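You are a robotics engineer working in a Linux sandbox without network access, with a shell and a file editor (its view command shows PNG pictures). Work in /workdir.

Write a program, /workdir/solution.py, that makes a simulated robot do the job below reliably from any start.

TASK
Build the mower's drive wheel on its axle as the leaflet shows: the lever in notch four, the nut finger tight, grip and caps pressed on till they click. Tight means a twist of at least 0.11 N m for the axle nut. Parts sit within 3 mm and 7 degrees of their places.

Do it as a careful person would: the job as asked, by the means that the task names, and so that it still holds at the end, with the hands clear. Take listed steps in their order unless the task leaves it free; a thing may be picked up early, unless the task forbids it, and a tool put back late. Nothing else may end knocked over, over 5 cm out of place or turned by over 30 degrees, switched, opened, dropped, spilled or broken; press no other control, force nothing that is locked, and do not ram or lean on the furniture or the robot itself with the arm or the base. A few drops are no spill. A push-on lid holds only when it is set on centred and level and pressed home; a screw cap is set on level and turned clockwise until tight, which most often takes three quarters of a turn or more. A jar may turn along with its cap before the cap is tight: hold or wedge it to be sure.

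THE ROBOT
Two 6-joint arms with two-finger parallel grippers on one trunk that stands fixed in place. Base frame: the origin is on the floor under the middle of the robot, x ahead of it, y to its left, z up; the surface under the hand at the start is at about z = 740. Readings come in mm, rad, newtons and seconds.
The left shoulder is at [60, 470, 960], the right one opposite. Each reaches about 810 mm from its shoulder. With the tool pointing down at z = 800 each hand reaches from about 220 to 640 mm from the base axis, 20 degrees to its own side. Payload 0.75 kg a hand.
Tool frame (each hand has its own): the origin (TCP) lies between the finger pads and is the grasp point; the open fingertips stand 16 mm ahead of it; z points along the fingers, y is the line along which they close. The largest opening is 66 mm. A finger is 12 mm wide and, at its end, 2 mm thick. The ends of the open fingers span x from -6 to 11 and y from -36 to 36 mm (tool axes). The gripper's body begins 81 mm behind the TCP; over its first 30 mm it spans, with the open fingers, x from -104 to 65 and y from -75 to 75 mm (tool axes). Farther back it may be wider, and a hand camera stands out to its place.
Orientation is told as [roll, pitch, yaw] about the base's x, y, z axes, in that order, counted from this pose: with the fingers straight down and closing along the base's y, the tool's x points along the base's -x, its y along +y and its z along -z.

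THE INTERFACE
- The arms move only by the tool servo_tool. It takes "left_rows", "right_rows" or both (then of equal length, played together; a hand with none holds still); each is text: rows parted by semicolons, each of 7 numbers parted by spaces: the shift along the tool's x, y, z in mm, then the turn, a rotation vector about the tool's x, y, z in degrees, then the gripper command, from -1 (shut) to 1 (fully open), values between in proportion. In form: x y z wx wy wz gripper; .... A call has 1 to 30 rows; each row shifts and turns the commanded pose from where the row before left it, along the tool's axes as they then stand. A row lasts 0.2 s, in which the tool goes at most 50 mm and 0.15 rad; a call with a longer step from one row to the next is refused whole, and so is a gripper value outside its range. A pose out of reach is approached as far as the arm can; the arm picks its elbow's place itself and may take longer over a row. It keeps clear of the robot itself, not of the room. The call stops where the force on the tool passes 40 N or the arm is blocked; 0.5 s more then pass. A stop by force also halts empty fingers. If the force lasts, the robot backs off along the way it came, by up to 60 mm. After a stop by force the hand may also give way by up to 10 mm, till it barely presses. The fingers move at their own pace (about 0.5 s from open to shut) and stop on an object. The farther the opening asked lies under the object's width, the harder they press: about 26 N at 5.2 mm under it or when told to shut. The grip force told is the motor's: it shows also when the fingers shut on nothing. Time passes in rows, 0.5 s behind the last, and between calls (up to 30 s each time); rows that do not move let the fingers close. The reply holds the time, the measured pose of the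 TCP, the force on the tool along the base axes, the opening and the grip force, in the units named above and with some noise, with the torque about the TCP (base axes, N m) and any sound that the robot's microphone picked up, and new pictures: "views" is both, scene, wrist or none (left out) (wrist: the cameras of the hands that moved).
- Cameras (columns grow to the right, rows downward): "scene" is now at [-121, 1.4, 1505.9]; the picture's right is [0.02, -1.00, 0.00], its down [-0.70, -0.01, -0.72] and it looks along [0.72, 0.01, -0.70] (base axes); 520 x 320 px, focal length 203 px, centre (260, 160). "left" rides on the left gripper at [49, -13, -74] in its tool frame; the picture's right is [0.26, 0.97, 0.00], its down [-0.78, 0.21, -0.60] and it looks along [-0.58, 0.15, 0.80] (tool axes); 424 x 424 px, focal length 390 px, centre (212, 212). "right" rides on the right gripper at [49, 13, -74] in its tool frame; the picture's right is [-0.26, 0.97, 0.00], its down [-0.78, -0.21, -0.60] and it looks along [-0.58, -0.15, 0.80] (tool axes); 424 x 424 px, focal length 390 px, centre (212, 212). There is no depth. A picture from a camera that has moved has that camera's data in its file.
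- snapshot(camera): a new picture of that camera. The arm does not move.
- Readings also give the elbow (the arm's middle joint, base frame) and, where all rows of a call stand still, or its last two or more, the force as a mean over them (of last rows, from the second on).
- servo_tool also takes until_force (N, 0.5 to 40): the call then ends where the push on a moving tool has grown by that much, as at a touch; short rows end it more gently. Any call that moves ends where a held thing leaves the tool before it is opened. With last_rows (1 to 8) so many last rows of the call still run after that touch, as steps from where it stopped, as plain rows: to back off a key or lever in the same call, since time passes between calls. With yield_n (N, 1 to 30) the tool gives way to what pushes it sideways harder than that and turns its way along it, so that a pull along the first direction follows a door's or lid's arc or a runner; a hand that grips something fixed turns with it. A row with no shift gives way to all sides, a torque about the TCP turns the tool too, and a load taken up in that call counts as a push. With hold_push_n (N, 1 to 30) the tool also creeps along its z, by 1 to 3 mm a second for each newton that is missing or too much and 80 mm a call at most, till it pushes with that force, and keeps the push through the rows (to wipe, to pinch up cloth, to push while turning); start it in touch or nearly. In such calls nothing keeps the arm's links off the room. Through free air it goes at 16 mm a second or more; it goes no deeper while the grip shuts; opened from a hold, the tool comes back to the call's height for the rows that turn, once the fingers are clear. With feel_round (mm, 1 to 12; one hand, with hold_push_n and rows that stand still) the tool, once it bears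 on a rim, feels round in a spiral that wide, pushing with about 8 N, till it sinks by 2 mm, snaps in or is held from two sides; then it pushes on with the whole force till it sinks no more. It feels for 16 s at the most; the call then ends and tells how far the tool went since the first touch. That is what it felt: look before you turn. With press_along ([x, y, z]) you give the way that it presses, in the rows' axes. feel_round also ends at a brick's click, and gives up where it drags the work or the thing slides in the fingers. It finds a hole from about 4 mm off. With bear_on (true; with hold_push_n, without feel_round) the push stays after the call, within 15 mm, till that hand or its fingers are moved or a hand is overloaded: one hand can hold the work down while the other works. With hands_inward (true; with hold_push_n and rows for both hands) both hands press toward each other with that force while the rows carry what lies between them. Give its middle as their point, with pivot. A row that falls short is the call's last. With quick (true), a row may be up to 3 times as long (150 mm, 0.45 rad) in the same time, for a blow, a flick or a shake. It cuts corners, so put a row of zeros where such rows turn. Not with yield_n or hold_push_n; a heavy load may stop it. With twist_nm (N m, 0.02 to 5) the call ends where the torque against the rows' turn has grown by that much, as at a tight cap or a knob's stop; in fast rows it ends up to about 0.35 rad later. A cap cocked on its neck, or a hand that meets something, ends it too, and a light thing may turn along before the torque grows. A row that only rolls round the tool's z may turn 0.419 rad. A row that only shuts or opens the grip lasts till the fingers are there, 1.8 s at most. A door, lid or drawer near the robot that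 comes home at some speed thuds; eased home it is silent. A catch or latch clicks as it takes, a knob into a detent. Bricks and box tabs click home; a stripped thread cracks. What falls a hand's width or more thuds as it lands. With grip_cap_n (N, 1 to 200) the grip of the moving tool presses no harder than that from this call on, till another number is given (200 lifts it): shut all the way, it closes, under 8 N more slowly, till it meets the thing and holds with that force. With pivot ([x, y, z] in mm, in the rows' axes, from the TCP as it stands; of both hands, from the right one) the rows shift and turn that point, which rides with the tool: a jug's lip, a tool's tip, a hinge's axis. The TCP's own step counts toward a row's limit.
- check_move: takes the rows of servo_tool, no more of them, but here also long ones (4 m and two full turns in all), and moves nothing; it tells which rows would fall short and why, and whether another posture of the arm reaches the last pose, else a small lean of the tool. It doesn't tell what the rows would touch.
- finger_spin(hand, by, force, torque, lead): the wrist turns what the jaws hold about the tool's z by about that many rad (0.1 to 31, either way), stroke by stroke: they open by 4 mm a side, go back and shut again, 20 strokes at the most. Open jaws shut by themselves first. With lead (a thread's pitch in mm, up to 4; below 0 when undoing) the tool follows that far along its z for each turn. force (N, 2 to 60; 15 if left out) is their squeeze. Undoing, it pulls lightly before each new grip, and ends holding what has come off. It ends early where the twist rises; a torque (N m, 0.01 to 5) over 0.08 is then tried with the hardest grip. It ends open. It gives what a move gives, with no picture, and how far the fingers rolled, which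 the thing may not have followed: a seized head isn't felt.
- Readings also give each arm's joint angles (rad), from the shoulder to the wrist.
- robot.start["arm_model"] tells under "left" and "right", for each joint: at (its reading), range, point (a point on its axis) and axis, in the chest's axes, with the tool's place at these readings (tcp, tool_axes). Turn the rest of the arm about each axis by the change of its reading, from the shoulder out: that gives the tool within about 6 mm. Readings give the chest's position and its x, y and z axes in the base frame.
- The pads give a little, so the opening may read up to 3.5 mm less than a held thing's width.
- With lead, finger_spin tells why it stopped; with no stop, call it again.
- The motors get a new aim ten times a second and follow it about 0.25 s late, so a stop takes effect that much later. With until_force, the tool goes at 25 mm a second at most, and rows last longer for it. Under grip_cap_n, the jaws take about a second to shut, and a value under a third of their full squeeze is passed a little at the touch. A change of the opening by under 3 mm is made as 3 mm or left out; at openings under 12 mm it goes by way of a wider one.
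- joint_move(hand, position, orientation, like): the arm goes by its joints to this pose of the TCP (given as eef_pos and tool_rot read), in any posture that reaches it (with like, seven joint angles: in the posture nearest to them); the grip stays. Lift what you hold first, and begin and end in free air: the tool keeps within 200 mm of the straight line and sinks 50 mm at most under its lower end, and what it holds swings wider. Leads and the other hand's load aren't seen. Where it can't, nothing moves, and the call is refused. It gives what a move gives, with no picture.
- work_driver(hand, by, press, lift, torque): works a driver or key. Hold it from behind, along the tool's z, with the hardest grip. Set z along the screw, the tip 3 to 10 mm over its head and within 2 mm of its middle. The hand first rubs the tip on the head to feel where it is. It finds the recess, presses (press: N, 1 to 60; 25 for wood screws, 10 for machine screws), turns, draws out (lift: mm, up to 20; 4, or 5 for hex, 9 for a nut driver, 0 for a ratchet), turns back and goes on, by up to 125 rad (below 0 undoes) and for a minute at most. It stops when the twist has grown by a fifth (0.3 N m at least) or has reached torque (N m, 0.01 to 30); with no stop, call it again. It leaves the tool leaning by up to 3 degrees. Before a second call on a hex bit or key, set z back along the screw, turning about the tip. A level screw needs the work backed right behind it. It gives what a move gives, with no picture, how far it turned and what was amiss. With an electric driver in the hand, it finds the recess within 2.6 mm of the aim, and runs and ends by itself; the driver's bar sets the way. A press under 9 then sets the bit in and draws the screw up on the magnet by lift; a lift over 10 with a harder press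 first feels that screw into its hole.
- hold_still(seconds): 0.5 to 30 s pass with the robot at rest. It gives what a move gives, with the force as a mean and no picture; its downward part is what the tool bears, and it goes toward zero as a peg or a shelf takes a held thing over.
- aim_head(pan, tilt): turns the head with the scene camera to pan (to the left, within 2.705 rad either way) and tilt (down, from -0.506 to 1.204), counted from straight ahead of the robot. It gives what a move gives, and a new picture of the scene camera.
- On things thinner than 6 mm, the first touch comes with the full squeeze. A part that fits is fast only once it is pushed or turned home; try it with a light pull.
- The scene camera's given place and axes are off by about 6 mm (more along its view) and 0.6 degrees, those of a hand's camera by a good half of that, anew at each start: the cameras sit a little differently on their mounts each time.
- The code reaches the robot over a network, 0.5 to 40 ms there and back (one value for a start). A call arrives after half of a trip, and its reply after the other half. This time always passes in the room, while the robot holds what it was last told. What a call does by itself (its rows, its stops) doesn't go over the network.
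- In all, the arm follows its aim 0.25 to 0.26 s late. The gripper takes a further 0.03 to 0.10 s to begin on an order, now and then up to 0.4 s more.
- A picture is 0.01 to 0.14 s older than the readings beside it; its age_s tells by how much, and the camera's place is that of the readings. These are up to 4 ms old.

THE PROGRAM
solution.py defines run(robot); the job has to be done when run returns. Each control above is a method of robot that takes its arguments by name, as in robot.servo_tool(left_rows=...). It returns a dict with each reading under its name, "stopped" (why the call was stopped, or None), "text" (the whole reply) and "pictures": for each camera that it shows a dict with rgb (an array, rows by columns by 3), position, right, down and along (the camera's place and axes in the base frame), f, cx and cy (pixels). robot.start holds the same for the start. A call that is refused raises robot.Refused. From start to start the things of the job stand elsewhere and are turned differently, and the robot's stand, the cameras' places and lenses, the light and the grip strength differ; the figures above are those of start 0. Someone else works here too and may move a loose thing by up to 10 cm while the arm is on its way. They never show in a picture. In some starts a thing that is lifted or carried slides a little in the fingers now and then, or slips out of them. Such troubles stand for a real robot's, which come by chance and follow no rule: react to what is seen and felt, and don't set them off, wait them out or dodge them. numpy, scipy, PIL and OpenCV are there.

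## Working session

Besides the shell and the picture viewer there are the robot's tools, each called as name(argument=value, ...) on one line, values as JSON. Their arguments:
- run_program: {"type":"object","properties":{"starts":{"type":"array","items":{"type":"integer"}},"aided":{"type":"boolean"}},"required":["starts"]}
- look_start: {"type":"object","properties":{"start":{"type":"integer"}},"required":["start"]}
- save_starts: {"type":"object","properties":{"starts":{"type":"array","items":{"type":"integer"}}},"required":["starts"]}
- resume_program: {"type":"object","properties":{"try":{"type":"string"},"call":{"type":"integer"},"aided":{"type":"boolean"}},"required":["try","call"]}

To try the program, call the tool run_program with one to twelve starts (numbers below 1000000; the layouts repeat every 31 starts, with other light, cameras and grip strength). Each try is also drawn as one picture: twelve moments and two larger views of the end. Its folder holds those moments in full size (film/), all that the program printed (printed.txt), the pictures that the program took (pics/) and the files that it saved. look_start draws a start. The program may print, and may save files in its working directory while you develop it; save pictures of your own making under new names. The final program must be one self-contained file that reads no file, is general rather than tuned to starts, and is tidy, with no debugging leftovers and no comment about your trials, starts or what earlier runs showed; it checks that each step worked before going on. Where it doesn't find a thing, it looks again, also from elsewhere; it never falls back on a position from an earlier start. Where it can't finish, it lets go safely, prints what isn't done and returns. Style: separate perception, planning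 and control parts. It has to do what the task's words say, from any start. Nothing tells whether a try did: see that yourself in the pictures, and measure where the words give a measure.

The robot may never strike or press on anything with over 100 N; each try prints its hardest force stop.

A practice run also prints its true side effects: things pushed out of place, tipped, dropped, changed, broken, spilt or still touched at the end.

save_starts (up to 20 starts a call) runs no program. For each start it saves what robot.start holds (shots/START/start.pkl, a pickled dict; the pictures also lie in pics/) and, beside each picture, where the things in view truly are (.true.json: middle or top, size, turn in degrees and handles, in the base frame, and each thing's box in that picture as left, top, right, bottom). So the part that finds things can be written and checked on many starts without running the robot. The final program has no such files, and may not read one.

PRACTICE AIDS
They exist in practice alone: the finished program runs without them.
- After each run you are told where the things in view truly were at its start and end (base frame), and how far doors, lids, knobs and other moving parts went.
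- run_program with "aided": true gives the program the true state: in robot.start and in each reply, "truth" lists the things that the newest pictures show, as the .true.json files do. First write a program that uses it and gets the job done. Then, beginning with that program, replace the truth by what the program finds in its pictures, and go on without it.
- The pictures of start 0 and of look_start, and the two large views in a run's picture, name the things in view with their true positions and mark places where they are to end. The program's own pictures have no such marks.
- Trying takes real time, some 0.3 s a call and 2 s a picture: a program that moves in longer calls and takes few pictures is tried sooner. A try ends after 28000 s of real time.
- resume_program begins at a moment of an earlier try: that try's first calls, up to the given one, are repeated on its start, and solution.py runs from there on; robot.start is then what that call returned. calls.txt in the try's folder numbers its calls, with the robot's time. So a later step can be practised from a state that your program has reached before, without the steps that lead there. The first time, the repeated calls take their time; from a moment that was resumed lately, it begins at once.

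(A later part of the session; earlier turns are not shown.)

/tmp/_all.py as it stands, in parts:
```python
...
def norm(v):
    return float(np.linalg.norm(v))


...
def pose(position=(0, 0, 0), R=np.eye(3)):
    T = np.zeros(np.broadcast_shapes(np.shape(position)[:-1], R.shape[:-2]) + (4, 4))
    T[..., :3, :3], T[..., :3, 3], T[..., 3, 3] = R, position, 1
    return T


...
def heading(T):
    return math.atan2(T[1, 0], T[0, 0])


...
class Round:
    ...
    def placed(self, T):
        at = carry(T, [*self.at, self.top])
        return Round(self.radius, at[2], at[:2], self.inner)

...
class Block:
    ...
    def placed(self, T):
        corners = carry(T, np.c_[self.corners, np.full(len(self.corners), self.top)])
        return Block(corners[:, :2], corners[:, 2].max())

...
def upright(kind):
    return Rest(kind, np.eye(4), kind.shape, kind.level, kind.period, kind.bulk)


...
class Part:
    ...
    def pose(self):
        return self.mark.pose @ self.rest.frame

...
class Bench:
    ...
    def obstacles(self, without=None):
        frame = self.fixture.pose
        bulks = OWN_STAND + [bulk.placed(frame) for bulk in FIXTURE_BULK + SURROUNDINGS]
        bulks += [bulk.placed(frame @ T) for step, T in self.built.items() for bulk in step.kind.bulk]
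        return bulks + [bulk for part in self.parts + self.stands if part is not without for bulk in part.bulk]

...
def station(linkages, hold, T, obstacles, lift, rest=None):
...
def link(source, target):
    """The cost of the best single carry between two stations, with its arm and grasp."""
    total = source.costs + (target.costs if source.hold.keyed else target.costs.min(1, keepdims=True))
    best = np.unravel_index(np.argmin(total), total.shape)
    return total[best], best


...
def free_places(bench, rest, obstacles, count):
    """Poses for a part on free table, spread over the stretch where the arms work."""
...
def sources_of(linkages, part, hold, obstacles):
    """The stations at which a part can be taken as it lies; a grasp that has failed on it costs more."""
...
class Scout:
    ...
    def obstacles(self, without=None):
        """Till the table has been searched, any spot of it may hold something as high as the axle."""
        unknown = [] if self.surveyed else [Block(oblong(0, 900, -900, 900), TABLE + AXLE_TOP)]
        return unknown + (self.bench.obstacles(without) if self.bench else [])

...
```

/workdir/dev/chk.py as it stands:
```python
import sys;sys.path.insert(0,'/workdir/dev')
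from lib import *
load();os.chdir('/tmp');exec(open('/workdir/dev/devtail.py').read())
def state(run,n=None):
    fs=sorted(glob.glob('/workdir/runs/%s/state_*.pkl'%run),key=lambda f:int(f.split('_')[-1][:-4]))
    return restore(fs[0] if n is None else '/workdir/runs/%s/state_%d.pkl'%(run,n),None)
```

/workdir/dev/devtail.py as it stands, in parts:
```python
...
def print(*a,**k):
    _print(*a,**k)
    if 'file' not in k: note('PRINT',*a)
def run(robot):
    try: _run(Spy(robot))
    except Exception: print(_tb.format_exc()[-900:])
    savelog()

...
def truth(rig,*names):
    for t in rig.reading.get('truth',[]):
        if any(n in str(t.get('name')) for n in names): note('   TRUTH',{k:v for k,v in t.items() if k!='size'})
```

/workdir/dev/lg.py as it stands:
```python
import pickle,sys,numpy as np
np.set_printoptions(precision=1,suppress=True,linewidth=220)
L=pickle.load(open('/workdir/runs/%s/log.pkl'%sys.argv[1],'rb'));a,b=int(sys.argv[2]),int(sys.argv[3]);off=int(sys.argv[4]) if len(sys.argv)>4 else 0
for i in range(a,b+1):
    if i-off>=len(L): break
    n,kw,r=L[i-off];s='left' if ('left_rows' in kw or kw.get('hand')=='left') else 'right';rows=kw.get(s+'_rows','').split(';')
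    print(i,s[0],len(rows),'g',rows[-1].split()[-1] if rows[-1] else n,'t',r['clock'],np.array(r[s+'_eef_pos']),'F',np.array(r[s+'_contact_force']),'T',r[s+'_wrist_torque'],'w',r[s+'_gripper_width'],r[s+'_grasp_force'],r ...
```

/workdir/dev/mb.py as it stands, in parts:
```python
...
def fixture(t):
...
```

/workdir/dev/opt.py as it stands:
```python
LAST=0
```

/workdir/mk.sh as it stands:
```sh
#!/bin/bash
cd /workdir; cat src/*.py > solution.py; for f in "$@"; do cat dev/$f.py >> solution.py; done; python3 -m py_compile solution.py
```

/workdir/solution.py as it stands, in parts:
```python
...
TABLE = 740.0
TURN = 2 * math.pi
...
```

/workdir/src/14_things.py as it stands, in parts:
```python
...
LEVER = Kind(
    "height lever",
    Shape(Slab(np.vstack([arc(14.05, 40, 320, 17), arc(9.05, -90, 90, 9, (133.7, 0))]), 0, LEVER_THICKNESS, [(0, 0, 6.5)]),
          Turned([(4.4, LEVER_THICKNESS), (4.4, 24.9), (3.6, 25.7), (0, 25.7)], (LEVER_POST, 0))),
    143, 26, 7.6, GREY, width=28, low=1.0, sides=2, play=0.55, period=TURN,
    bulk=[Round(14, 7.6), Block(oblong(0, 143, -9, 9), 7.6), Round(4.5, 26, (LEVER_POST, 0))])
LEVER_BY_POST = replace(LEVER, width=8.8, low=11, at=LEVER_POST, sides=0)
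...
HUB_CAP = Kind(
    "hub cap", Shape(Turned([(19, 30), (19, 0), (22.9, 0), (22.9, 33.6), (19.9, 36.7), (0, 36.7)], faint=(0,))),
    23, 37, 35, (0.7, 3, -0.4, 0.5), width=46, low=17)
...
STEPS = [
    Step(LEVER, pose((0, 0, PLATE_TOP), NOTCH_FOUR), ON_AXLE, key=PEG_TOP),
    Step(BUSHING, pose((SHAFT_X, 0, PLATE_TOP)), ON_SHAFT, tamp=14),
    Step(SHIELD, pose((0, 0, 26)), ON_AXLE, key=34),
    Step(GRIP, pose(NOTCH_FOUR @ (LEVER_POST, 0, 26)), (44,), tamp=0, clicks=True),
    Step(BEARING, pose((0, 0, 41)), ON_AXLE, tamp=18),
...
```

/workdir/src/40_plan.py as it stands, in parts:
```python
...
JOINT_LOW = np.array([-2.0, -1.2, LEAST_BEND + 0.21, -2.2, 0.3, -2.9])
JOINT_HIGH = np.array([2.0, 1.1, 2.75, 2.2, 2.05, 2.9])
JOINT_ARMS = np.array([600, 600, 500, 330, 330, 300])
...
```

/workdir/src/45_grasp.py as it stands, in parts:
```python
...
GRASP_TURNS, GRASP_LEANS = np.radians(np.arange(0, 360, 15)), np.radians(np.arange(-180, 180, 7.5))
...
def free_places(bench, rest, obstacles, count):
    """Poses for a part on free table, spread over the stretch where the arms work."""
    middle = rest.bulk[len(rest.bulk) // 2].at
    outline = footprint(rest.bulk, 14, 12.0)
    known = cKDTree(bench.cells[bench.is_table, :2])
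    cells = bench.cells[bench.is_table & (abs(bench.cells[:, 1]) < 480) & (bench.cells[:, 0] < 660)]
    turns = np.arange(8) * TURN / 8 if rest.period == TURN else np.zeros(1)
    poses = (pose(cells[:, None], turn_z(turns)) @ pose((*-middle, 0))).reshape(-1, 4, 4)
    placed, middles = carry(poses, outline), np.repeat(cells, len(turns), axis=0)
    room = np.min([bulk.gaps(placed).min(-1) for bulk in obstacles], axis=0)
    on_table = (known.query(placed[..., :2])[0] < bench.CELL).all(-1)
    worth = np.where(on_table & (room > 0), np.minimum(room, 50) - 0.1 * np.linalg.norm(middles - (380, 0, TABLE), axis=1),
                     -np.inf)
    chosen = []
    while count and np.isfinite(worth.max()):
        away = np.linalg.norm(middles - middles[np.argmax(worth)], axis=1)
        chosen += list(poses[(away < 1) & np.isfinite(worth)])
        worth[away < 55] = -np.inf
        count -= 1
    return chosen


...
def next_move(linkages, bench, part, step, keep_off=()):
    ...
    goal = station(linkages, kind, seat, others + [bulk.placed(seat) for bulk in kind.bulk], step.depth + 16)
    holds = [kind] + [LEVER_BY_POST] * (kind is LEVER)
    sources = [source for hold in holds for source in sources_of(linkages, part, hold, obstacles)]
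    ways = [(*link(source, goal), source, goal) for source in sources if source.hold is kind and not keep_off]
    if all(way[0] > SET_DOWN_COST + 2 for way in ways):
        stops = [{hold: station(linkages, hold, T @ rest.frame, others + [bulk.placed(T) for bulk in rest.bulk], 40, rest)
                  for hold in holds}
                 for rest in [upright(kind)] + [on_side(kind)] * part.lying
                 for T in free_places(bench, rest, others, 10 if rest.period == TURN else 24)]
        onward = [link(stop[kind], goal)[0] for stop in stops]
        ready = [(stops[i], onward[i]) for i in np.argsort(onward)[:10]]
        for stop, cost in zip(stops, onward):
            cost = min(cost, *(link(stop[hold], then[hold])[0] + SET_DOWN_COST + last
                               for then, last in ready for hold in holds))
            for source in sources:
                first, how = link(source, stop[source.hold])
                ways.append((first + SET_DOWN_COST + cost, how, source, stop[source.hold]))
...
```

```bash
cd /workdir && sed -i 's/JOINT_HIGH = np.array(\[2.0, 1.1,/JOINT_HIGH = np.array([2.0, 1.4,/' src/40_plan.py && cat > dev/t5.py <<'E'
exec(open('/workdir/dev/chk.py').read())
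sc=state('017_start17');b=sc.bench;lk=[a.linkage for a in sc.rig.arms.values()]
p=[p for p in b.parts if p.kind is HUB_CAP][0];p.failed_grasps=[]
def src(): 
    s=station(lk,HUB_CAP,p.pose,b.obstacles(),40);return np.isfinite(s.costs).sum((1,2)),s.costs.min((1,2)),np.degrees(GRASP_LEANS[np.isfinite(s.costs[1]).any(0)])
print(p.pose[:3,3],src())
for st in STEPS[:10]: b.built[st]=b.seat(st)
print(src())
sc=state('017_start8');b=sc.bench;lk=[a.linkage for a in sc.rig.arms.values()]
p=[p for p in b.parts if p.kind is LEVER][0];p.failed_grasps=[]
o=b.obstacles(p);rest=upright(LEVER);src=sources_of(lk,p,LEVER_BY_POST,b.obstacles())[0]
seat=b.fixture.pose@b.seat(STEPS[0]);g=station(lk,LEVER,seat,b.obstacles(p)+[k.placed(seat) for k in LEVER.bulk],STEPS[0].depth+16)
for T in free_places(b,rest,o,10)[::4]:
    own=[k.placed(T) for k in rest.bulk];a=station(lk,LEVER,T,o+own,40);c=station(lk,LEVER_BY_POST,T,o+own,40)
    print(T[:3,3],round(np.degrees(heading(T))),a.costs.min(),c.costs.min(),link(src,c)[0],link(a,g)[0])
E
python3 dev/t5.py
```

```text
[667.2 -47.6 740. ] (array([0, 4]), array([inf, 2.4]), array([-45. ,  45. ,  52.5]))
(array([0, 0]), array([inf, inf]), array([], dtype=float64))
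[362.5 316.  740. ] 0 0.08954643239076626 0.08429215218068206 inf 3.711501769390689
[484.6 366.6 740. ] -135 0.09279995931026956 0.08366756937317615 inf 3.109258080964561
[443.4 265.4 740. ] 45 0.8335036185994718 0.08383269305002788 inf inf
[443.4 366.6 740. ] -45 0.08946514290539237 0.08722840809725481 inf 4.76038832562094
[374.  307.5 740. ] -90 0.09279995931026956 0.09279995931026955 2.4793740294595903 3.3494920695266064
[445.5 356.  740. ] 180 0.0867909850459748 0.08490090574836404 inf 3.0881709592441244
[604.6 265.4 740. ] 135 0.18921318113570712 0.08370733423989979 inf inf
[542.5 276.  740. ] 0 0.866846462351289 0.5530750148642283 inf inf
[614.  347.5 740. ] -90 0.09279995931026956 0.29432107375920397 inf 3.119800951954722
[484.6 325.4 740. ] 135 0.08830505081028536 0.08489652369523257 inf 3.0778730036325888
[544.6 325.4 740. ] 135 0.08826949563769095 0.08495823008958159 inf 4.15663118553398
[542.5 336.  740. ] 0 0.08616170359992184 0.3888754795202293 inf 3.455617077129962
[685.5 336.  740. ] 180 0.6238688634630714 0.08352275387466163 inf inf
```

```bash
cd /workdir && python3 - <<'E'
p='src/45_grasp.py';s=open(p).read()
a=s.index('    worth = np.where(on_table');b=s.index('    return chosen')
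s=s[:a]+'''    worth, chosen = np.where(on_table & (room > 0), np.minimum(room, 50), -np.inf), []
    for side in np.resize((0, 0, -1, 0, 0, 1) if count > 12 else (0, -1, 1), count):
        best = np.argmax(worth - 0.2 * np.linalg.norm(middles - (380, 260 * side, TABLE), axis=1))
        away = np.linalg.norm(middles - middles[best], axis=1)
        chosen += list(poses[(away < 1) & np.isfinite(worth)])
        worth[away < 55] = -np.inf
'''+s[b:]
s=s.replace("10 if rest.period == TURN else 24)]","9 if rest.period == TURN else 24)]")
open(p,'w').write(s)
E
echo "LAST=12" > dev/opt.py; ./mk.sh devtail opt; timeout 550 python3 dev/t4.py 017
```

```text
start0 r7 r15 r7 r59(4) l15 r15 l15 r15 r15 l15 l15 l15 l15 r0 8s
start1 r0 l0 r7 r82(8)>r44 l15 r15 l15 r15 r15 l15 l22 l15 l15 r7 12s
start10 r15(3) r15 r7 r60(9)>r44 r7 r15 l45(4) r15 r15 l44(4) r22 l44(4) l45(4) r22 9s
start17 r7(9)>r37 r7(5)>l22 r37(3) l44(4) l22 r7(5)>l22 l29 r7(5)>l22 r7(5)>l22 [hub cap 9] l29 l22 l22 l22 l22 33s
start2 l22(6)>r7 l22 r7 r82(8)>r44 r7 r15 l29 r15 r15 l29 r22 l22 l29 r22 24s
start20 r0 r7 r0 r52(3) r7 r7 l7(4)>r7 r7 r15 l15(7)>r37 r7 r44(4) r7 r7 10s
start4 r7 r7 r7 r59(5) r22 r7 l37(2) r7 r7 l37(2) l37(2) l37(2) l37(2) r7 6s
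start5 r29(4) r15 r7 r82(7)>r44 l22 r7 r22 r7 r15 [ball bearing 9] l29 r7 l22 l22 r22 15s
start6 r7 r15 r7 r59(4) r22 r15 r7 r7 r7 [hub cap 4] l29 r29 l29 r7 r7 13s
start7 r22(3) r29 r22 r52(3) l22 r29 l22 r29 r29 l22 l22 l22 l22 r22 3s
start8 r22(4) r7 r7 r67(9)>r44 r7 r7 l29 r7 r7 l29 r22 l22 r7 r7 12s
start9 r7 r22 r7 r44(3) r22 r7 r7 r22 r7 l29 l29 l29 r7 l29 7s
```

run_program(starts=[0,3,6,9], aided=true)

```text
start 0: the program ran to its end; ended at 396 s after 145 calls; force stops 0; side effects: wh knob is still touched; picture: runs/018_start0/film.png
truly, at the start (base frame, mm): height lever middle [540.0, -368.0, 753.0], turned -75.0 degrees; dust shield middle [549.0, -151.0, 747.0], turned -151.0 degrees; pinion gear middle [296.0, -416.0, 747.0], turned 118.0 degrees; ball bearing middle [277.0, 214.0, 744.0], turned 83.0 degrees; ball bearing middle [226.0, 68.0, 744.0], turned 42.0 degrees; spacer sleeve middle [342.0, 323.0, 750.0], turned 62.0 degrees; drive wheel middle [502.0, 235.0, 763.0], turned 79.0 degrees; lever grip middle [437.0, -221.0, 751.0], turned -98.0 degrees; pinion cap middle [301.0, -250.0, 744.0], turned 27.0 degrees; hub cap middle [324.0, -156.0, 758.0], turned -170.0 degrees
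truly, at the end (base frame, mm): bronze bushing middle [400.0, 27.0, 770.0], turned 21.0 degrees; height lever middle [382.0, -77.0, 771.0], turned -106.0 degrees; dust shield middle [400.0, -15.0, 773.0], turned -88.0 degrees; pinion gear middle [296.0, -416.0, 747.0], turned 118.0 degrees; ball bearing middle [277.0, 214.0, 744.0], turned 83.0 degrees; ball bearing middle [226.0, 68.0, 744.0], turned 42.0 degrees; drive wheel middle [502.0, 235.0, 763.0], turned 79.0 degrees; lever grip middle [433.0, -226.0, 779.0], turned 36.0 degrees; hub cap middle [324.0, -156.0, 758.0], turned -170.0 degrees; leaflet middle [752.0, -24.0, 873.0], turned -92.0 degrees; crank gear middle [450.0, -620.0, 751.0], turned -55.0 degrees; drive pulley middle [525.0, -615.0, 749.0], turned -90.0 degrees
Traceback (most recent call last):
  File "solution.py", line 2224, in run
    try: _run(Spy(robot))
         ~~~~^^^^^^^^^^^^
  File "solution.py", line 2192, in run
    build(scout, step)
    ~~~~~^^^^^^^^^^^^^
  File "solution.py", line 2171, in build
    hand.fit_on()
    ~~~~~~~~~~~^^
  File "solution.py", line 2122, in fit_on
    self.approach()
    ~~~~~~~~~~~~~^^
  File "solution.py", line 2055, in approach
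    seat, view = self.bring(bench.fixture.pose @ bench.seat(step), step.depth + 18)
                 ~~~~~~~~~~^^^^^^^^^^^^^^^^^^^^^^^^^^^^^^^^^^^^^^^^^^^^^^^^^^^^^^^^
  File "solution.py", line 1988, in bring
    raise Askew(f"the {self.kind.name} sits askew in the fingers")
<run_path>.Askew: the lever grip sits askew in the fingers

start 3: the program ran to its end; ended at 567 s after 252 calls; force stops 0; side effects: wh spacer is still touched; picture: runs/018_start3/film.png
truly, at the start (base frame, mm): bronze bushing middle [458.0, -300.0, 748.0], turned -77.0 degrees; height lever middle [402.0, -586.0, 753.0], turned 28.0 degrees; dust shield middle [572.0, -351.0, 747.0], turned -67.0 degrees; pinion gear middle [358.0, -471.0, 747.0], turned -13.0 degrees; ball bearing middle [407.0, 55.0, 744.0], turned 113.0 degrees; drive wheel middle [574.0, 174.0, 763.0], turned -175.0 degrees; steel washer middle [300.0, 205.0, 755.0], turned -90.0 degrees; lever grip middle [459.0, -446.0, 751.0], turned 49.0 degrees; axle nut middle [391.0, 99.0, 745.0], turned 167.0 degrees; hub cap middle [594.0, -205.0, 758.0], turned 138.0 degrees; leaflet middle [806.0, -153.0, 873.0], turned -90.0 degrees
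truly, at the end (base frame, mm): height lever middle [433.0, -227.0, 771.0], turned -106.0 degrees; dust shield middle [450.0, -165.0, 784.0], turned -86.0 degrees; pinion gear middle [358.0, -471.0, 747.0], turned -13.0 degrees; spacer sleeve middle [274.0, -132.0, 788.0], turned -5.0 degrees; drive wheel middle [574.0, 174.0, 763.0], turned -175.0 degrees; lever grip middle [414.0, -292.0, 780.0], turned 5.0 degrees; hub cap middle [594.0, -205.0, 758.0], turned 138.0 degrees
Traceback (most recent call last):
  File "solution.py", line 2224, in run
    try: _run(Spy(robot))
         ~~~~^^^^^^^^^^^^
  File "solution.py", line 2192, in run
    build(scout, step)
    ~~~~~^^^^^^^^^^^^^
  File "solution.py", line 2171, in build
    hand.fit_on()
    ~~~~~~~~~~~^^
  File "solution.py", line 2122, in fit_on
    self.approach()
    ~~~~~~~~~~~~~^^
  File "solution.py", line 2055, in approach
    seat, view = self.bring(bench.fixture.pose @ bench.seat(step), step.depth + 18)
                 ~~~~~~~~~~^^^^^^^^^^^^^^^^^^^^^^^^^^^^^^^^^^^^^^^^^^^^^^^^^^^^^^^^
  File "solution.py", line 1988, in bring
    raise Askew(f"the {self.kind.name} sits askew in the fingers")
<run_path>.Askew: the spacer sleeve sits askew in the fingers

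start 6: the program ran to its end; ended at 436 s after 158 calls; force stops 0; side effects: wh knob is still touched; picture: runs/018_start6/film.png
truly, at the start (base frame, mm): height lever middle [497.0, -496.0, 753.0], turned -87.0 degrees; dust shield middle [374.0, -333.0, 747.0], turned 70.0 degrees; bronze washer middle [255.0, -400.0, 755.0], turned -90.0 degrees; pinion gear middle [428.0, -592.0, 747.0], turned -58.0 degrees; ball bearing middle [585.0, -97.0, 744.0], turned -113.0 degrees; ball bearing middle [234.0, 105.0, 744.0], turned 121.0 degrees; spacer sleeve middle [399.0, 16.0, 750.0], turned 153.0 degrees; drive wheel middle [492.0, 206.0, 763.0], turned 144.0 degrees; lever grip middle [492.0, -330.0, 751.0], turned -167.0 degrees; pinion cap middle [274.0, -448.0, 744.0], turned 39.0 degrees; hub cap middle [511.0, -101.0, 758.0], turned -88.0 degrees
truly, at the end (base frame, mm): bronze bushing middle [400.0, -73.0, 766.0], turned 120.0 degrees; height lever middle [382.0, -177.0, 771.0], turned -106.0 degrees; dust shield middle [400.0, -115.0, 773.0], turned -90.0 degrees; pinion gear middle [428.0, -592.0, 747.0], turned -58.0 degrees; ball bearing middle [234.0, 105.0, 744.0], turned 121.0 degrees; spacer sleeve middle [399.0, 16.0, 750.0], turned 153.0 degrees; drive wheel middle [492.0, 206.0, 763.0], turned 144.0 degrees; lever grip middle [490.0, -332.0, 785.0], turned 54.0 degrees; hub cap middle [511.0, -101.0, 758.0], turned -88.0 degrees; leaflet middle [760.0, -208.0, 873.0], turned -90.0 degrees; drive pulley middle [525.0, -715.0, 749.0], turned -90.0 degrees
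Traceback (most recent call last):
  File "solution.py", line 2224, in run
    try: _run(Spy(robot))
         ~~~~^^^^^^^^^^^^
  File "solution.py", line 2192, in run
    build(scout, step)
    ~~~~~^^^^^^^^^^^^^
  File "solution.py", line 2171, in build
    hand.fit_on()
    ~~~~~~~~~~~^^
  File "solution.py", line 2122, in fit_on
    self.approach()
    ~~~~~~~~~~~~~^^
  File "solution.py", line 2055, in approach
    seat, view = self.bring(bench.fixture.pose @ bench.seat(step), step.depth + 18)
                 ~~~~~~~~~~^^^^^^^^^^^^^^^^^^^^^^^^^^^^^^^^^^^^^^^^^^^^^^^^^^^^^^^^
  File "solution.py", line 1988, in bring
    raise Askew(f"the {self.kind.name} sits askew in the fingers")
<run_path>.Askew: the lever grip sits askew in the fingers

start 9: the program ran to its end; ended at 198 s after 52 calls; force stops 0; side effects: wh lever is still touched; picture: runs/018_start9/film.png
truly, at the start (base frame, mm): bronze bushing middle [628.0, -286.0, 748.0], turned 112.0 degrees; height lever middle [300.0, -212.0, 753.0], turned 125.0 degrees; dust shield middle [450.0, -339.0, 747.0], turned -99.0 degrees; pinion gear middle [234.0, -458.0, 747.0], turned 78.0 degrees; ball bearing middle [238.0, -74.0, 744.0], turned -42.0 degrees; ball bearing middle [404.0, 329.0, 744.0], turned -19.0 degrees; drive wheel middle [422.0, 164.0, 763.0], turned -80.0 degrees; steel washer middle [250.0, 255.0, 755.0], turned -90.0 degrees; lever grip middle [448.0, -472.0, 751.0], turned -54.0 degrees; pinion cap middle [479.0, -241.0, 744.0], turned 78.0 degrees; hub cap middle [507.0, 3.0, 758.0], turned 140.0 degrees
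truly, at the end (base frame, mm): height lever middle [299.0, -212.0, 774.0], turned 127.0 degrees; dust shield middle [450.0, -339.0, 747.0], turned -99.0 degrees; pinion gear middle [234.0, -458.0, 747.0], turned 78.0 degrees; ball bearing middle [238.0, -74.0, 744.0], turned -42.0 degrees; ball bearing middle [404.0, 329.0, 744.0], turned -19.0 degrees; drive wheel middle [422.0, 164.0, 763.0], turned -80.0 degrees; lever grip middle [448.0, -472.0, 751.0], turned -54.0 degrees; hub cap middle [507.0, 3.0, 758.0], turned 140.0 degrees; leaflet middle [760.0, -203.0, 873.0], turned -90.0 degrees
Traceback (most recent call last):
  File "solution.py", line 2224, in run
    try: _run(Spy(robot))
         ~~~~^^^^^^^^^^^^
  File "solution.py", line 2192, in run
    build(scout, step)
    ~~~~~^^^^^^^^^^^^^
  File "solution.py", line 2171, in build
    hand.fit_on()
    ~~~~~~~~~~~^^
  File "solution.py", line 2122, in fit_on
    self.approach()
    ~~~~~~~~~~~~~^^
  File "solution.py", line 2055, in approach
    seat, view = self.bring(bench.fixture.pose @ bench.seat(step), step.depth + 18)
                 ~~~~~~~~~~^^^^^^^^^^^^^^^^^^^^^^^^^^^^^^^^^^^^^^^^^^^^^^^^^^^^^^^^
  File "solution.py", line 1988, in bring
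    raise Askew(f"the {self.kind.name} sits askew in the fingers")
<run_path>.Askew: the height lever sits askew in the fingers
```

```bash
cd /workdir && sed -i 's/    except Exception: print(_tb.format_exc()\[-900:\])/    except Exception as e: note(_tb.format_exc()[-900:]);_print(repr(e)[:200])/' dev/devtail.py && sed -i "s/note('   TRUTH',{k:v for k,v in t.items() if k!='size'})/note('   TRUTH',t['centre'],t['yaw'],t['tilt'],t['foot_top_z'][0]-740)/" dev/devtail.py; ./nt 018_start3 | grep -v "lower\|confirm" | sed "s/{'name.*'centre'//; s/  */ /g" | cut -c1-150 | head -120
```

```text
 32 CHECKPOINT height lever
 32 height lever right cost 0.3 lean -0.0 via None
 40 shut height lever 26.5 off [-0.9 -2. 0.4 0. 0.4 -0.1]
 42 held 0.73 273 26.9 [-0.2 0.2 0.3 -0.3 -2.2 -0.7]
 44 held 0.74 275 26.9 [ 0.4 0.1 -0.4 -0.4 -0.1 -0.1]
 44 fixture 0.84 326 [-0.1 0.4 0. -0. -0.1 0. ]
 50 dipped 95 87.7 [-0.3 -1.8 69.7 -1.2 0.3 0.1] [-4.5 -3.7 -1.4] 26.9 160.0
 52 dipped 80 80.5 [ 1.4 0.4 62.5 0.2 -0. 0. ] [ 1.5 1.1 10.3] 26.9 163.4
 53 STOP stopped in row 3 (right hand): it sank and bears again, or is held from two sides; the commanded pose is now the measured one
 53 felt 18.3 [ 0. -0. 0.3 -0.4 0.7 0.2] [1.4 1.3 1.5] 26.9 171.1
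 54 wiggled 21.3 [ 0.4 0.9 3.3 0. -0.4 0.9] [-0.3 -1.5 -0.1] 26.9 176.6
 55 down 21.1 [ 0.6 1. 3.1 0.2 -0.3 0.1] [-6. -2.9 3.4] 26.9 178.1
 59 fixture 0.73 807 [-0.1 0.1 0.1 -0. 0. -0.1]
 59 built height lever 0.71 353 [ 0.1 0.1 0.5 -0.5 0.5 -0.4]
 59 TRUTH : [432.0, -226.0, 771.0], 'yaw': -107.0, 'tilt': 0, 'foot_top_z': [758.0, 784.0]}
 59 CHECKPOINT bronze bushing
 59 bronze bushing right cost 0.5 lean 15.0 via None
 67 shut bronze bushing 18.7 off [-1.3 -2. 0.7 0.3 -0.5 -0.8]
 69 held 0.69 283 18.7 [ 1. 0.1 -0.5 0.7 -0.6 0.2]
 71 held 0.73 284 18.7 [ 0.2 -0. -0.1 0.2 0.4 0.1]
 71 fixture 0.8 462 [-0.5 0.1 -0.2 -0.1 -0. -0. ]
 78 dipped 57 55.3 [ 0.4 0.7 37.6 0.4 0. -0.1] [0.3 0.1 1.2] 18.7 225.8
 82 dipped 51 50.6 [-0.2 -1.2 32.9 -0.9 -0.3 0.5] [-4.1 -3.7 2.1] 18.7 230.7
 83 STOP stopped in row 3 (right hand): it sank and bears again, or is held from two sides; the commanded pose is now the measured one
 83 felt 24.8 [-0. -0.9 7. -1.8 0.1 0.4] [-0.7 -0.9 1. ] 18.7 235.9
 84 down 24.4 [ 0.3 -0.2 6.6 0.2 -0.3 -0.3] [-0.1 0.4 4.6] 18.7 237.6
 91 tamp [2.5 3.2 9.9] 8.7 14.8
 92 press 7 [ 456.8 -118.7 791.2] [ 1.1 2.5 11.5] 12.85 0
 93 press 14 [ 456.8 -118.8 791.2] [ 3.6 4.2 17.7] 17.32 0
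 94 press 21 [ 456.7 -118.9 791.3] [ 0. -0.6 18.6] 18.21 0
 95 press 28 [ 456.6 -118.9 791.3] [ 6.8 5.9 26.7] 26.83 0
 96 press 32 [ 456.9 -119. 791.3] [ 7.6 6.6 31.6] 31.12 0
 98 tamped 35.05275494128364 18.0
 101 fixture 0.79 699 [-0.3 0. -0.1 -0. 0. -0. ]
 101 built bronze bushing 0.79 88 [ 0.4 0. 5.5 -0.2 0.2 0. ]
 101 TRUTH : [450.0, -123.0, 772.0], 'yaw': 102.0, 'tilt': 1, 'foot_top_z': [764.0, 780.0]}
 101 CHECKPOINT dust shield
 101 dust shield right cost 0.2 lean 7.0 via None
 112 shut dust shield 21.1 off [ 2.4 0.1 -1.4 0. 0.1 -0. ]
 114 held 0.57 450 21.1 [-0.1 0.2 -0.4 -0.3 -0.3 0.3]
 115 held 0.61 452 21.1 [-0.2 0. 0.1 0.1 0.2 -0.1]
 115 fixture 0.88 29 [ 0.1 -0.3 -0. -0. 0. -0. ]
 120 dipped 95 94.8 [-0.3 0.9 68.8 0.2 -0.3 -0. ] [-2.4 -1.1 0.2] 21.1 301.6
 121 feel: no stop
 122 felt 31.9 [-0.5 0.1 5.9 -0.3 0.2 0. ] [2. 1. 0.3] 21.1 316.7
 123 wiggled 26.1 [-0.5 -0.3 0.1 -0.1 0.4 0.1] [5.2 4.1 1.9] 21.1 322.2
 128 fixture 0.73 542 [-0.2 -0.3 -0.2 -0. 0.1 0. ]
 128 built dust shield 0.68 471 [ 0. -0. -0.2 0. -0.3 -1.1]
 128 TRUTH : [450.0, -165.0, 773.0], 'yaw': -89.0, 'tilt': 0, 'foot_top_z': [766.0, 781.0]}
 128 CHECKPOINT lever grip
 128 lever grip right cost 3.5 lean 45.0 via None
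 138 shut lever grip 20.7 off [-1.5 2.6 -0.6 -0.1 -0.3 -1.3]
 140 held 0.77 183 20.7 [-0.4 0.3 0.9 -0.3 -0.1 -0.3]
 142 held 0.84 180 20.7 [ 0.4 0.2 -0.2 -0.2 0.5 -0.2]
 142 fixture 0.69 128 [-0.1 -0. 0. -0. 0. 0. ]
 146 dipped 44 41.0 [-0.3 1.1 15. 0.1 -0.1 0.2] [-0.6 -0.4 4. ] 20.7 370.6
 147 down 28.6 [ 1.3 -0. 2.6 0.2 -0.3 0.3] [-1.3 0. 1.8] 20.7 372.5
 148 down 26.6 [ 0.9 0.6 0.6 0.3 -0.2 -0.2] [-0.1 -0.6 5.2] 20.7 374.0
 158 tamp [-2.4 0. 1. ] 5.0 0.0
 159 press 7 [ 415.9 -291.7 796.7] [-4.5 -0.9 9.4] 9.41 0
 160 SOUND heard: snap
 160 press 14 [ 414.9 -292.5 795.2] [-0.3 0. 12.9] 12.9 0
 161 press 21 [ 414.3 -293.7 794.6] [ 0.9 -0.8 20.5] 19.55 0
 162 press 28 [ 413.2 -296.2 793.9] [-5.1 -3.9 26.9] 26.08 0
 163 press 33 [ 413.1 -300.9 791.2] [ 6.2 0.5 24.8] 26.3 0
 164 press 37 [ 412.7 -300.9 791. ] [-0.2 1.4 29.3] 29.27 0
 165 press 39 [ 412.1 -301. 790.7] [ 3.3 2.9 31. ] 30.27 0
 166 press 41 [ 411.7 -301. 790.5] [11.8 5. 35.8] 35.36 0
 167 tamped 21.46513194423926 26.0
 169 fixture 0.69 260 [ 0. -0.2 0.1 -0. 0. -0. ]
 169 built lever grip 0.45 143 [ 0.5 0.1 2. 2.1 1.8 -0. ]
 169 TRUTH : [414.0, -293.0, 781.0], 'yaw': 5.0, 'tilt': 7, 'foot_top_z': [765.0, 797.0]}
 170 fixture 0.77 414 [ 0.3 -0. 0.2 -0. -0.1 0. ]
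 170 built lever grip 0.64 104 [ 0.2 0.2 2.8 2.9 -0.5 0.2]
 170 TRUTH : [414.0, -293.0, 781.0], 'yaw': 5.0, 'tilt': 7, 'foot_top_z': [765.0, 797.0]}
 170 CHECKPOINT ball bearing
 170 ball bearing right cost 0.2 lean 7.0 via None
 177 shut ball bearing 26.5 off [ 2.3 0.7 -0.4 -0.5 -1. 0.2]
 179 held 0.6 383 26.5 [ 0.6 0.1 -0.5 0.2 0.2 0. ]
 180 held 0.72 385 26.5 [ 0.2 0.1 -0.2 -0. 0.4 -0. ]
 180 fixture 0.72 303 [-0.1 -0.1 -0. -0. -0. 0. ]
 189 dipped 95 93.8 [ 0.8 0.3 52.8 0.4 -0.1 -0.1] [0.2 0.3 1.3] 26.5 443.6
 190 STOP stopped in row 3 (right hand): it sank and bears again, or is held from two sides; the commanded pose is now the measured one
 190 felt 75.4 [ 0.2 0.4 34.5 0.9 -0.3 0.1] [ 1.1 0.3 -1.2] 26.5 453.5
 191 down 75.4 [ 0.5 0.6 34.4 0.4 -0.7 -0.1] [-11.7 -8. 3.7] 26.1 455.4
 197 tamp [ 2.2 2.6 10.1] 1.6 18.3
 198 press 7 [ 456.5 -161.4 833.4] [1. 0.5 0.4] 0.73 0
 199 press 14 [ 454.5 -162.3 830.6] [-1.1 -0.9 1.1] 0.67 0
 200 press 21 [ 451.3 -164.5 824.4] [2.2 0.2 6.5] 5.08 0
 201 press 28 [ 450.4 -165.4 821.9] [ 4.5 3.5 16.5] 16.62 0
 202 press 35 [ 450.4 -165.4 820.8] [ 4.7 3.5 20.5] 19.97 0
 203 press 42 [ 450.4 -165.3 818.7] [ 7.6 5.4 22.8] 22.02 0
 204 press 49 [ 448.9 -166.1 812.5] [ 6.7 5.1 22.8] 22.25 0
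 205 press 54 [ 448.8 -166.3 810.9] [ 8.1 4.9 30. ] 29.83 0
 206 press 54 [ 448.4 -167.3 805.1] [ 7.4 6.4 29.8] 28.66 0
 207 tamped 55.962306418073354 41.0
 210 fixture 0.67 358 [ 0. -0.1 -0.1 -0. -0. -0. ]
 210 built ball bearing 0.72 215 [-0. 0.1 15.3 1.3 -2.1 -0.1]
 210 TRUTH : [450.0, -165.0, 800.0], 'yaw': -101.0, 'tilt': 5, 'foot_top_z': [794.0, 807.0]}
 210 CHECKPOINT bronze washer
 210 bronze washer right cost 0.2 lean 7.0 via None
 221 shut bronze washer 23.0 off [-0.1 0.4 -0.2 0.4 -2.1 -0.2]
 223 held 0.79 207 23.0 [-0.1 0. 0.2 -0.5 -1.5 -0.1]
 225 held 0.75 209 23.0 [-0.1 -0. 0.3 -0.1 -0.9 -0. ]
 225 fixture 0.72 253 [-0.3 -0.1 -0.2 -0.1 -0. 0. ]
 232 dipped 57 55.3 [-0. 0.1 21.6 0.1 -0.1 -0.2] [-5.1 -5.5 0.9] 23.0 529.0
 236 dipped 51 50.4 [-0.6 -1.5 16.7 -0.9 -0.1 -0. ] [-3.2 -1.8 3. ] 23.0 533.9
 237 STOP stopped in row 3 (right hand): it sank and bears again, or is held from two sides; the commanded pose is now the measured one
 237 felt 43.0 [-0. -0.4 9.3 -1.2 0.2 0.1] [-0.7 0.1 0.7] 23.0 538.5
 238 down 42.4 [ 0.4 0. 8.7 0. -0.3 -0.5] [-2.7 -1.8 9.2] 23.0 540.2
 243 fixture 0.67 397 [-0.5 -0.1 0.1 -0. 0. -0. ]
 243 built bronze washer 0.72 70 [ 0.2 -0.1 8.2 0.4 -0.6 0. ]
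 243 TRUTH : [450.0, -123.0, 783.0], 'yaw': -16.0, 'tilt': 4, 'foot_top_z': [781.0, 785.0]}
 243 CHECKPOINT spacer sleeve
 243 spacer sleeve right cost 0.3 lean 7.0 via None
 250 shut spacer sleeve 16.0 off [ 2.4 -0.4 0.9 -0.2 0.5 -0.1]
 252 held 0.62 176 16.0 [ 0.6 0.3 -1.9 1. -1.4 0.1]
 252 PRINT Traceback (most recent call last):
 File "solution.py", line 2224, in run
 try: _run(Spy(robot))
```

```bash
cd /workdir && for r in 011_start3 012_start3 013_start3 014_start3; do grep -o "143, 26, 7.6, GREY.*" runs/$r/solution.py; done; f() { ./nt $1 | grep -v "confirm\|  fixture" | sed "s/{'name.*'centre'//; s/  */ /g" | cut -c1-130 | sed -n "$2"; }; f 018_start9 1,6p; python3 dev/lg.py 018_start9 50 52 | cut -c1-110; f 018_start0 '1,100p' | grep -v "lower\|STOP\|File\|\^\|dipped" | head -44;  f 018_start6 '1,100p' | grep "held\|shut\|tamp\|press\|TRUTH" | tail -24
```

```text
143, 26, 7.6, GREY, width=18, low=1.5, at=60, sides=2, period=TURN,
143, 26, 7.6, GREY, width=28, low=1.0, at=0, sides=2, period=TURN,
143, 26, 7.6, GREY, width=28, low=1.0, at=0, sides=2, period=TURN,
143, 26, 7.6, GREY, width=28, low=1.0, at=0, sides=2, period=TURN,
 42 CHECKPOINT height lever
 42 height lever right cost 0.2 lean 7.0 via None
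 49 lower [1.2 0.7 0. ] 2.2
 50 shut height lever 26.6 off [-0.3 -1.6 -0. -0.1 -0.1 0.2]
 52 held 0.59 242 26.6 [ -0.7 -0.7 0.5 3.3 -13. -1.9]
 52 PRINT Traceback (most recent call last):
50 r 2 g -1.0000 t 194.4 [ 342.1 -267.4  759.8] F [ 0.5 -0.6  5.5] T [-0.1, 0.13, 0.03] w 26.6 28.2 [0.527, 0.
51 r 6 g -1.0000 t 196.1 [ 342.1 -267.5  765.8] F [ 1.1 -0.1 -3.4] T [0.03, -0.1, -0.01] w 26.6 27.7 [0.529, 0
52 r 8 g -1.0000 t 198.3 [ 341.9 -267.5  795.6] F [ 0.5 -0.1 -3.9] T [0.04, -0.11, -0.01] w 26.6 27.8 [0.529, 
 36 CHECKPOINT height lever
 36 height lever right cost 0.4 lean -7.0 via None
 45 shut height lever 26.7 off [-0.4 0.4 0.8 0.3 -0.4 -0.4]
 47 held 0.66 258 26.7 [ 0.2 -0.1 -0.7 0.1 -0.8 0.4]
 48 held 0.79 259 26.7 [ 0.1 0. -0.2 -0. -0.2 -0.2]
 58 felt 18.7 [ 0.6 0.2 0.5 0.1 -0.8 -0.6] [-0.2 0.9 2.7] 26.7 203.1
 59 wiggled 27.2 [ 1. 0.7 9. 0.3 -0.3 0.1] [-3.2 -3.2 2.6] 26.7 208.6
 60 down 26.0 [ 0.7 1. 7.8 0.5 -0.2 -0.1] [-4.5 -5.6 2.6] 26.7 210.3
 64 built height lever 0.74 340 [-0.1 -0.2 0.6 0.1 0.6 -0.2]
 64 TRUTH : [382.0, -77.0, 771.0], 'yaw': -106.0, 'tilt': 0, 'foot_top_z': [758.0, 784.0]}
 64 CHECKPOINT bronze bushing
 64 bronze bushing right cost 0.5 lean 15.0 via None
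 74 shut bronze bushing 18.9 off [-0.1 -0.5 1.2 0.9 -2.4 0.4]
 76 held 0.77 278 18.9 [ 0.1 -0. -0.9 0.1 -0.4 0. ]
 78 held 0.74 274 18.6 [ 0.1 0.1 -0.1 -0.2 0.1 -0.1]
 88 felt 46.4 [ 0.5 2.1 28.3 0.7 -0.2 -0.6] [0. 0.6 4.5] 18.6 263.5
 89 down 46.2 [ 0.7 2.4 28.1 0.7 -0.5 0.3] [ -8.6 -11.5 11.6] 18.6 265.2
 97 tamp [-2.1 -1.5 0.6] 1.0 13.5
 98 press 7 [393.5 27. 796.8] [2.4 3.5 7.5] 7.57 0
 99 press 14 [393.7 27. 796.7] [ 2.6 5.8 18. ] 17.42 0
 100 press 21 [393.4 26.9 796.8] [ 3.5 4.9 20.6] 21.84 0
 101 press 28 [393.3 26.9 796.6] [ 4.6 6.9 26.4] 26.6 0
 102 press 32 [393.5 27. 796.6] [ 5.6 8.4 32.1] 32.57 0
 103 tamped 39.689857022457886 18.0
 107 built bronze bushing 0.8 140 [-0.1 0.1 4. -0.2 -0.6 -0. ]
 107 TRUTH : [400.0, 27.0, 770.0], 'yaw': 21.0, 'tilt': 1, 'foot_top_z': [762.0, 778.0]}
 107 CHECKPOINT dust shield
 107 dust shield right cost 0.4 lean -7.0 via None
 118 shut dust shield 20.4 off [ 0.1 0.9 2. -0.8 0.1 -0.1]
 120 held 0.65 347 20.4 [-0.3 0.2 -0.3 0.2 -0.5 0.1]
 121 held 0.66 346 20.4 [ 0.1 0.2 -0.1 0.3 -0.1 0. ]
 128 feel: no stop
 129 felt 25.8 [ 0.1 0.5 -0.1 -1.2 -0.1 -1.7] [0.2 0. 7.9] 20.1 363.1
 130 wiggled 25.5 [-0. 0. -0.4 0.1 -0.2 0.2] [ 1.1 4.6 -0.3] 20.4 368.7
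 134 built dust shield 0.76 428 [ 0.6 0.1 0.2 -0.1 0.3 2. ]
 134 TRUTH : [400.0, -15.0, 773.0], 'yaw': -88.0, 'tilt': 0, 'foot_top_z': [766.0, 781.0]}
 134 CHECKPOINT lever grip
 134 lever grip right cost 5.2 lean -60.0 via None
 143 shut lever grip 20.7 off [ 1.2 0.8 -1.5 -0.3 -0.1 0.1]
 145 held 0.73 199 20.7 [ 0. 0.2 -0.4 -0.3 0.5 0.4]
 145 PRINT Traceback (most recent call last):
 try: _run(Spy(robot))
 build(scout, step)
 hand.fit_on()
 68 TRUTH : [382.0, -177.0, 771.0], 'yaw': -106.0, 'tilt': 0, 'foot_top_z': [758.0, 784.0]}
 69 TRUTH : [382.0, -177.0, 771.0], 'yaw': -106.0, 'tilt': 0, 'foot_top_z': [758.0, 784.0]}
 77 shut bronze bushing 18.9 off [ 1.7 -1.5 0.1 -0.4 -0.4 -0.1]
 79 held 0.68 306 18.9 [-0.1 0.1 -1. -0.7 -0.8 -0.2]
 80 held 0.7 304 18.9 [ 0.3 0. -0.3 -0.1 0.5 -0. ]
 90 STOP stopped in row 3 (right hand): it sank and bears again, or is held from two sides; the commanded pose is now the measured
 100 tamp [ 2.1 4.9 18. ] 12.1 14.1
 101 press 7 [397.1 -66.7 790.4] [ 0.1 1.4 -0.7] 0.12 0
 102 press 14 [395.1 -66.8 787.3] [0.9 0.5 2.2] 1.64 0
 103 press 21 [394.8 -67.1 781.8] [5.2 3.2 5.4] 4.95 0
 104 press 28 [394.9 -68.1 775.8] [ 3.7 0.1 11.5] 10.7 0
 105 press 35 [395.3 -67.6 774.6] [ 0.4 -1.8 19. ] 18.99 0
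 106 press 42 [395.4 -67.6 774.1] [ 3.5 3.8 25.2] 25.83 0
 107 press 47 [395.5 -67.7 773.7] [ 2.8 2.3 32.5] 33.22 0
 109 tamped 26.63111827812247 18.0
 112 TRUTH : [400.0, -73.0, 766.0], 'yaw': 120.0, 'tilt': 3, 'foot_top_z': [758.0, 775.0]}
 114 TRUTH : [400.0, -73.0, 766.0], 'yaw': 120.0, 'tilt': 3, 'foot_top_z': [758.0, 775.0]}
 127 shut dust shield 20.4 off [-0.5 0.8 0.7 -0.9 -0.2 0.3]
 129 held 0.65 388 20.4 [-0.8 -0.1 0. 0.1 -0.2 -0.1]
 131 held 0.59 388 20.4 [ 0. -0. 0.1 0.2 -0.1 -0.3]
 141 STOP stopped in row 3 (right hand): it sank and bears again, or is held from two sides; the commanded pose is now the measure
 148 TRUTH : [400.0, -115.0, 773.0], 'yaw': -90.0, 'tilt': 0, 'foot_top_z': [766.0, 781.0]}
 156 shut lever grip 20.7 off [-0.6 0.2 0.3 -0. 0.1 0.6]
 158 held 0.65 188 20.7 [ 0.5 -0.2 1.4 -0.2 1. 0.3]
```

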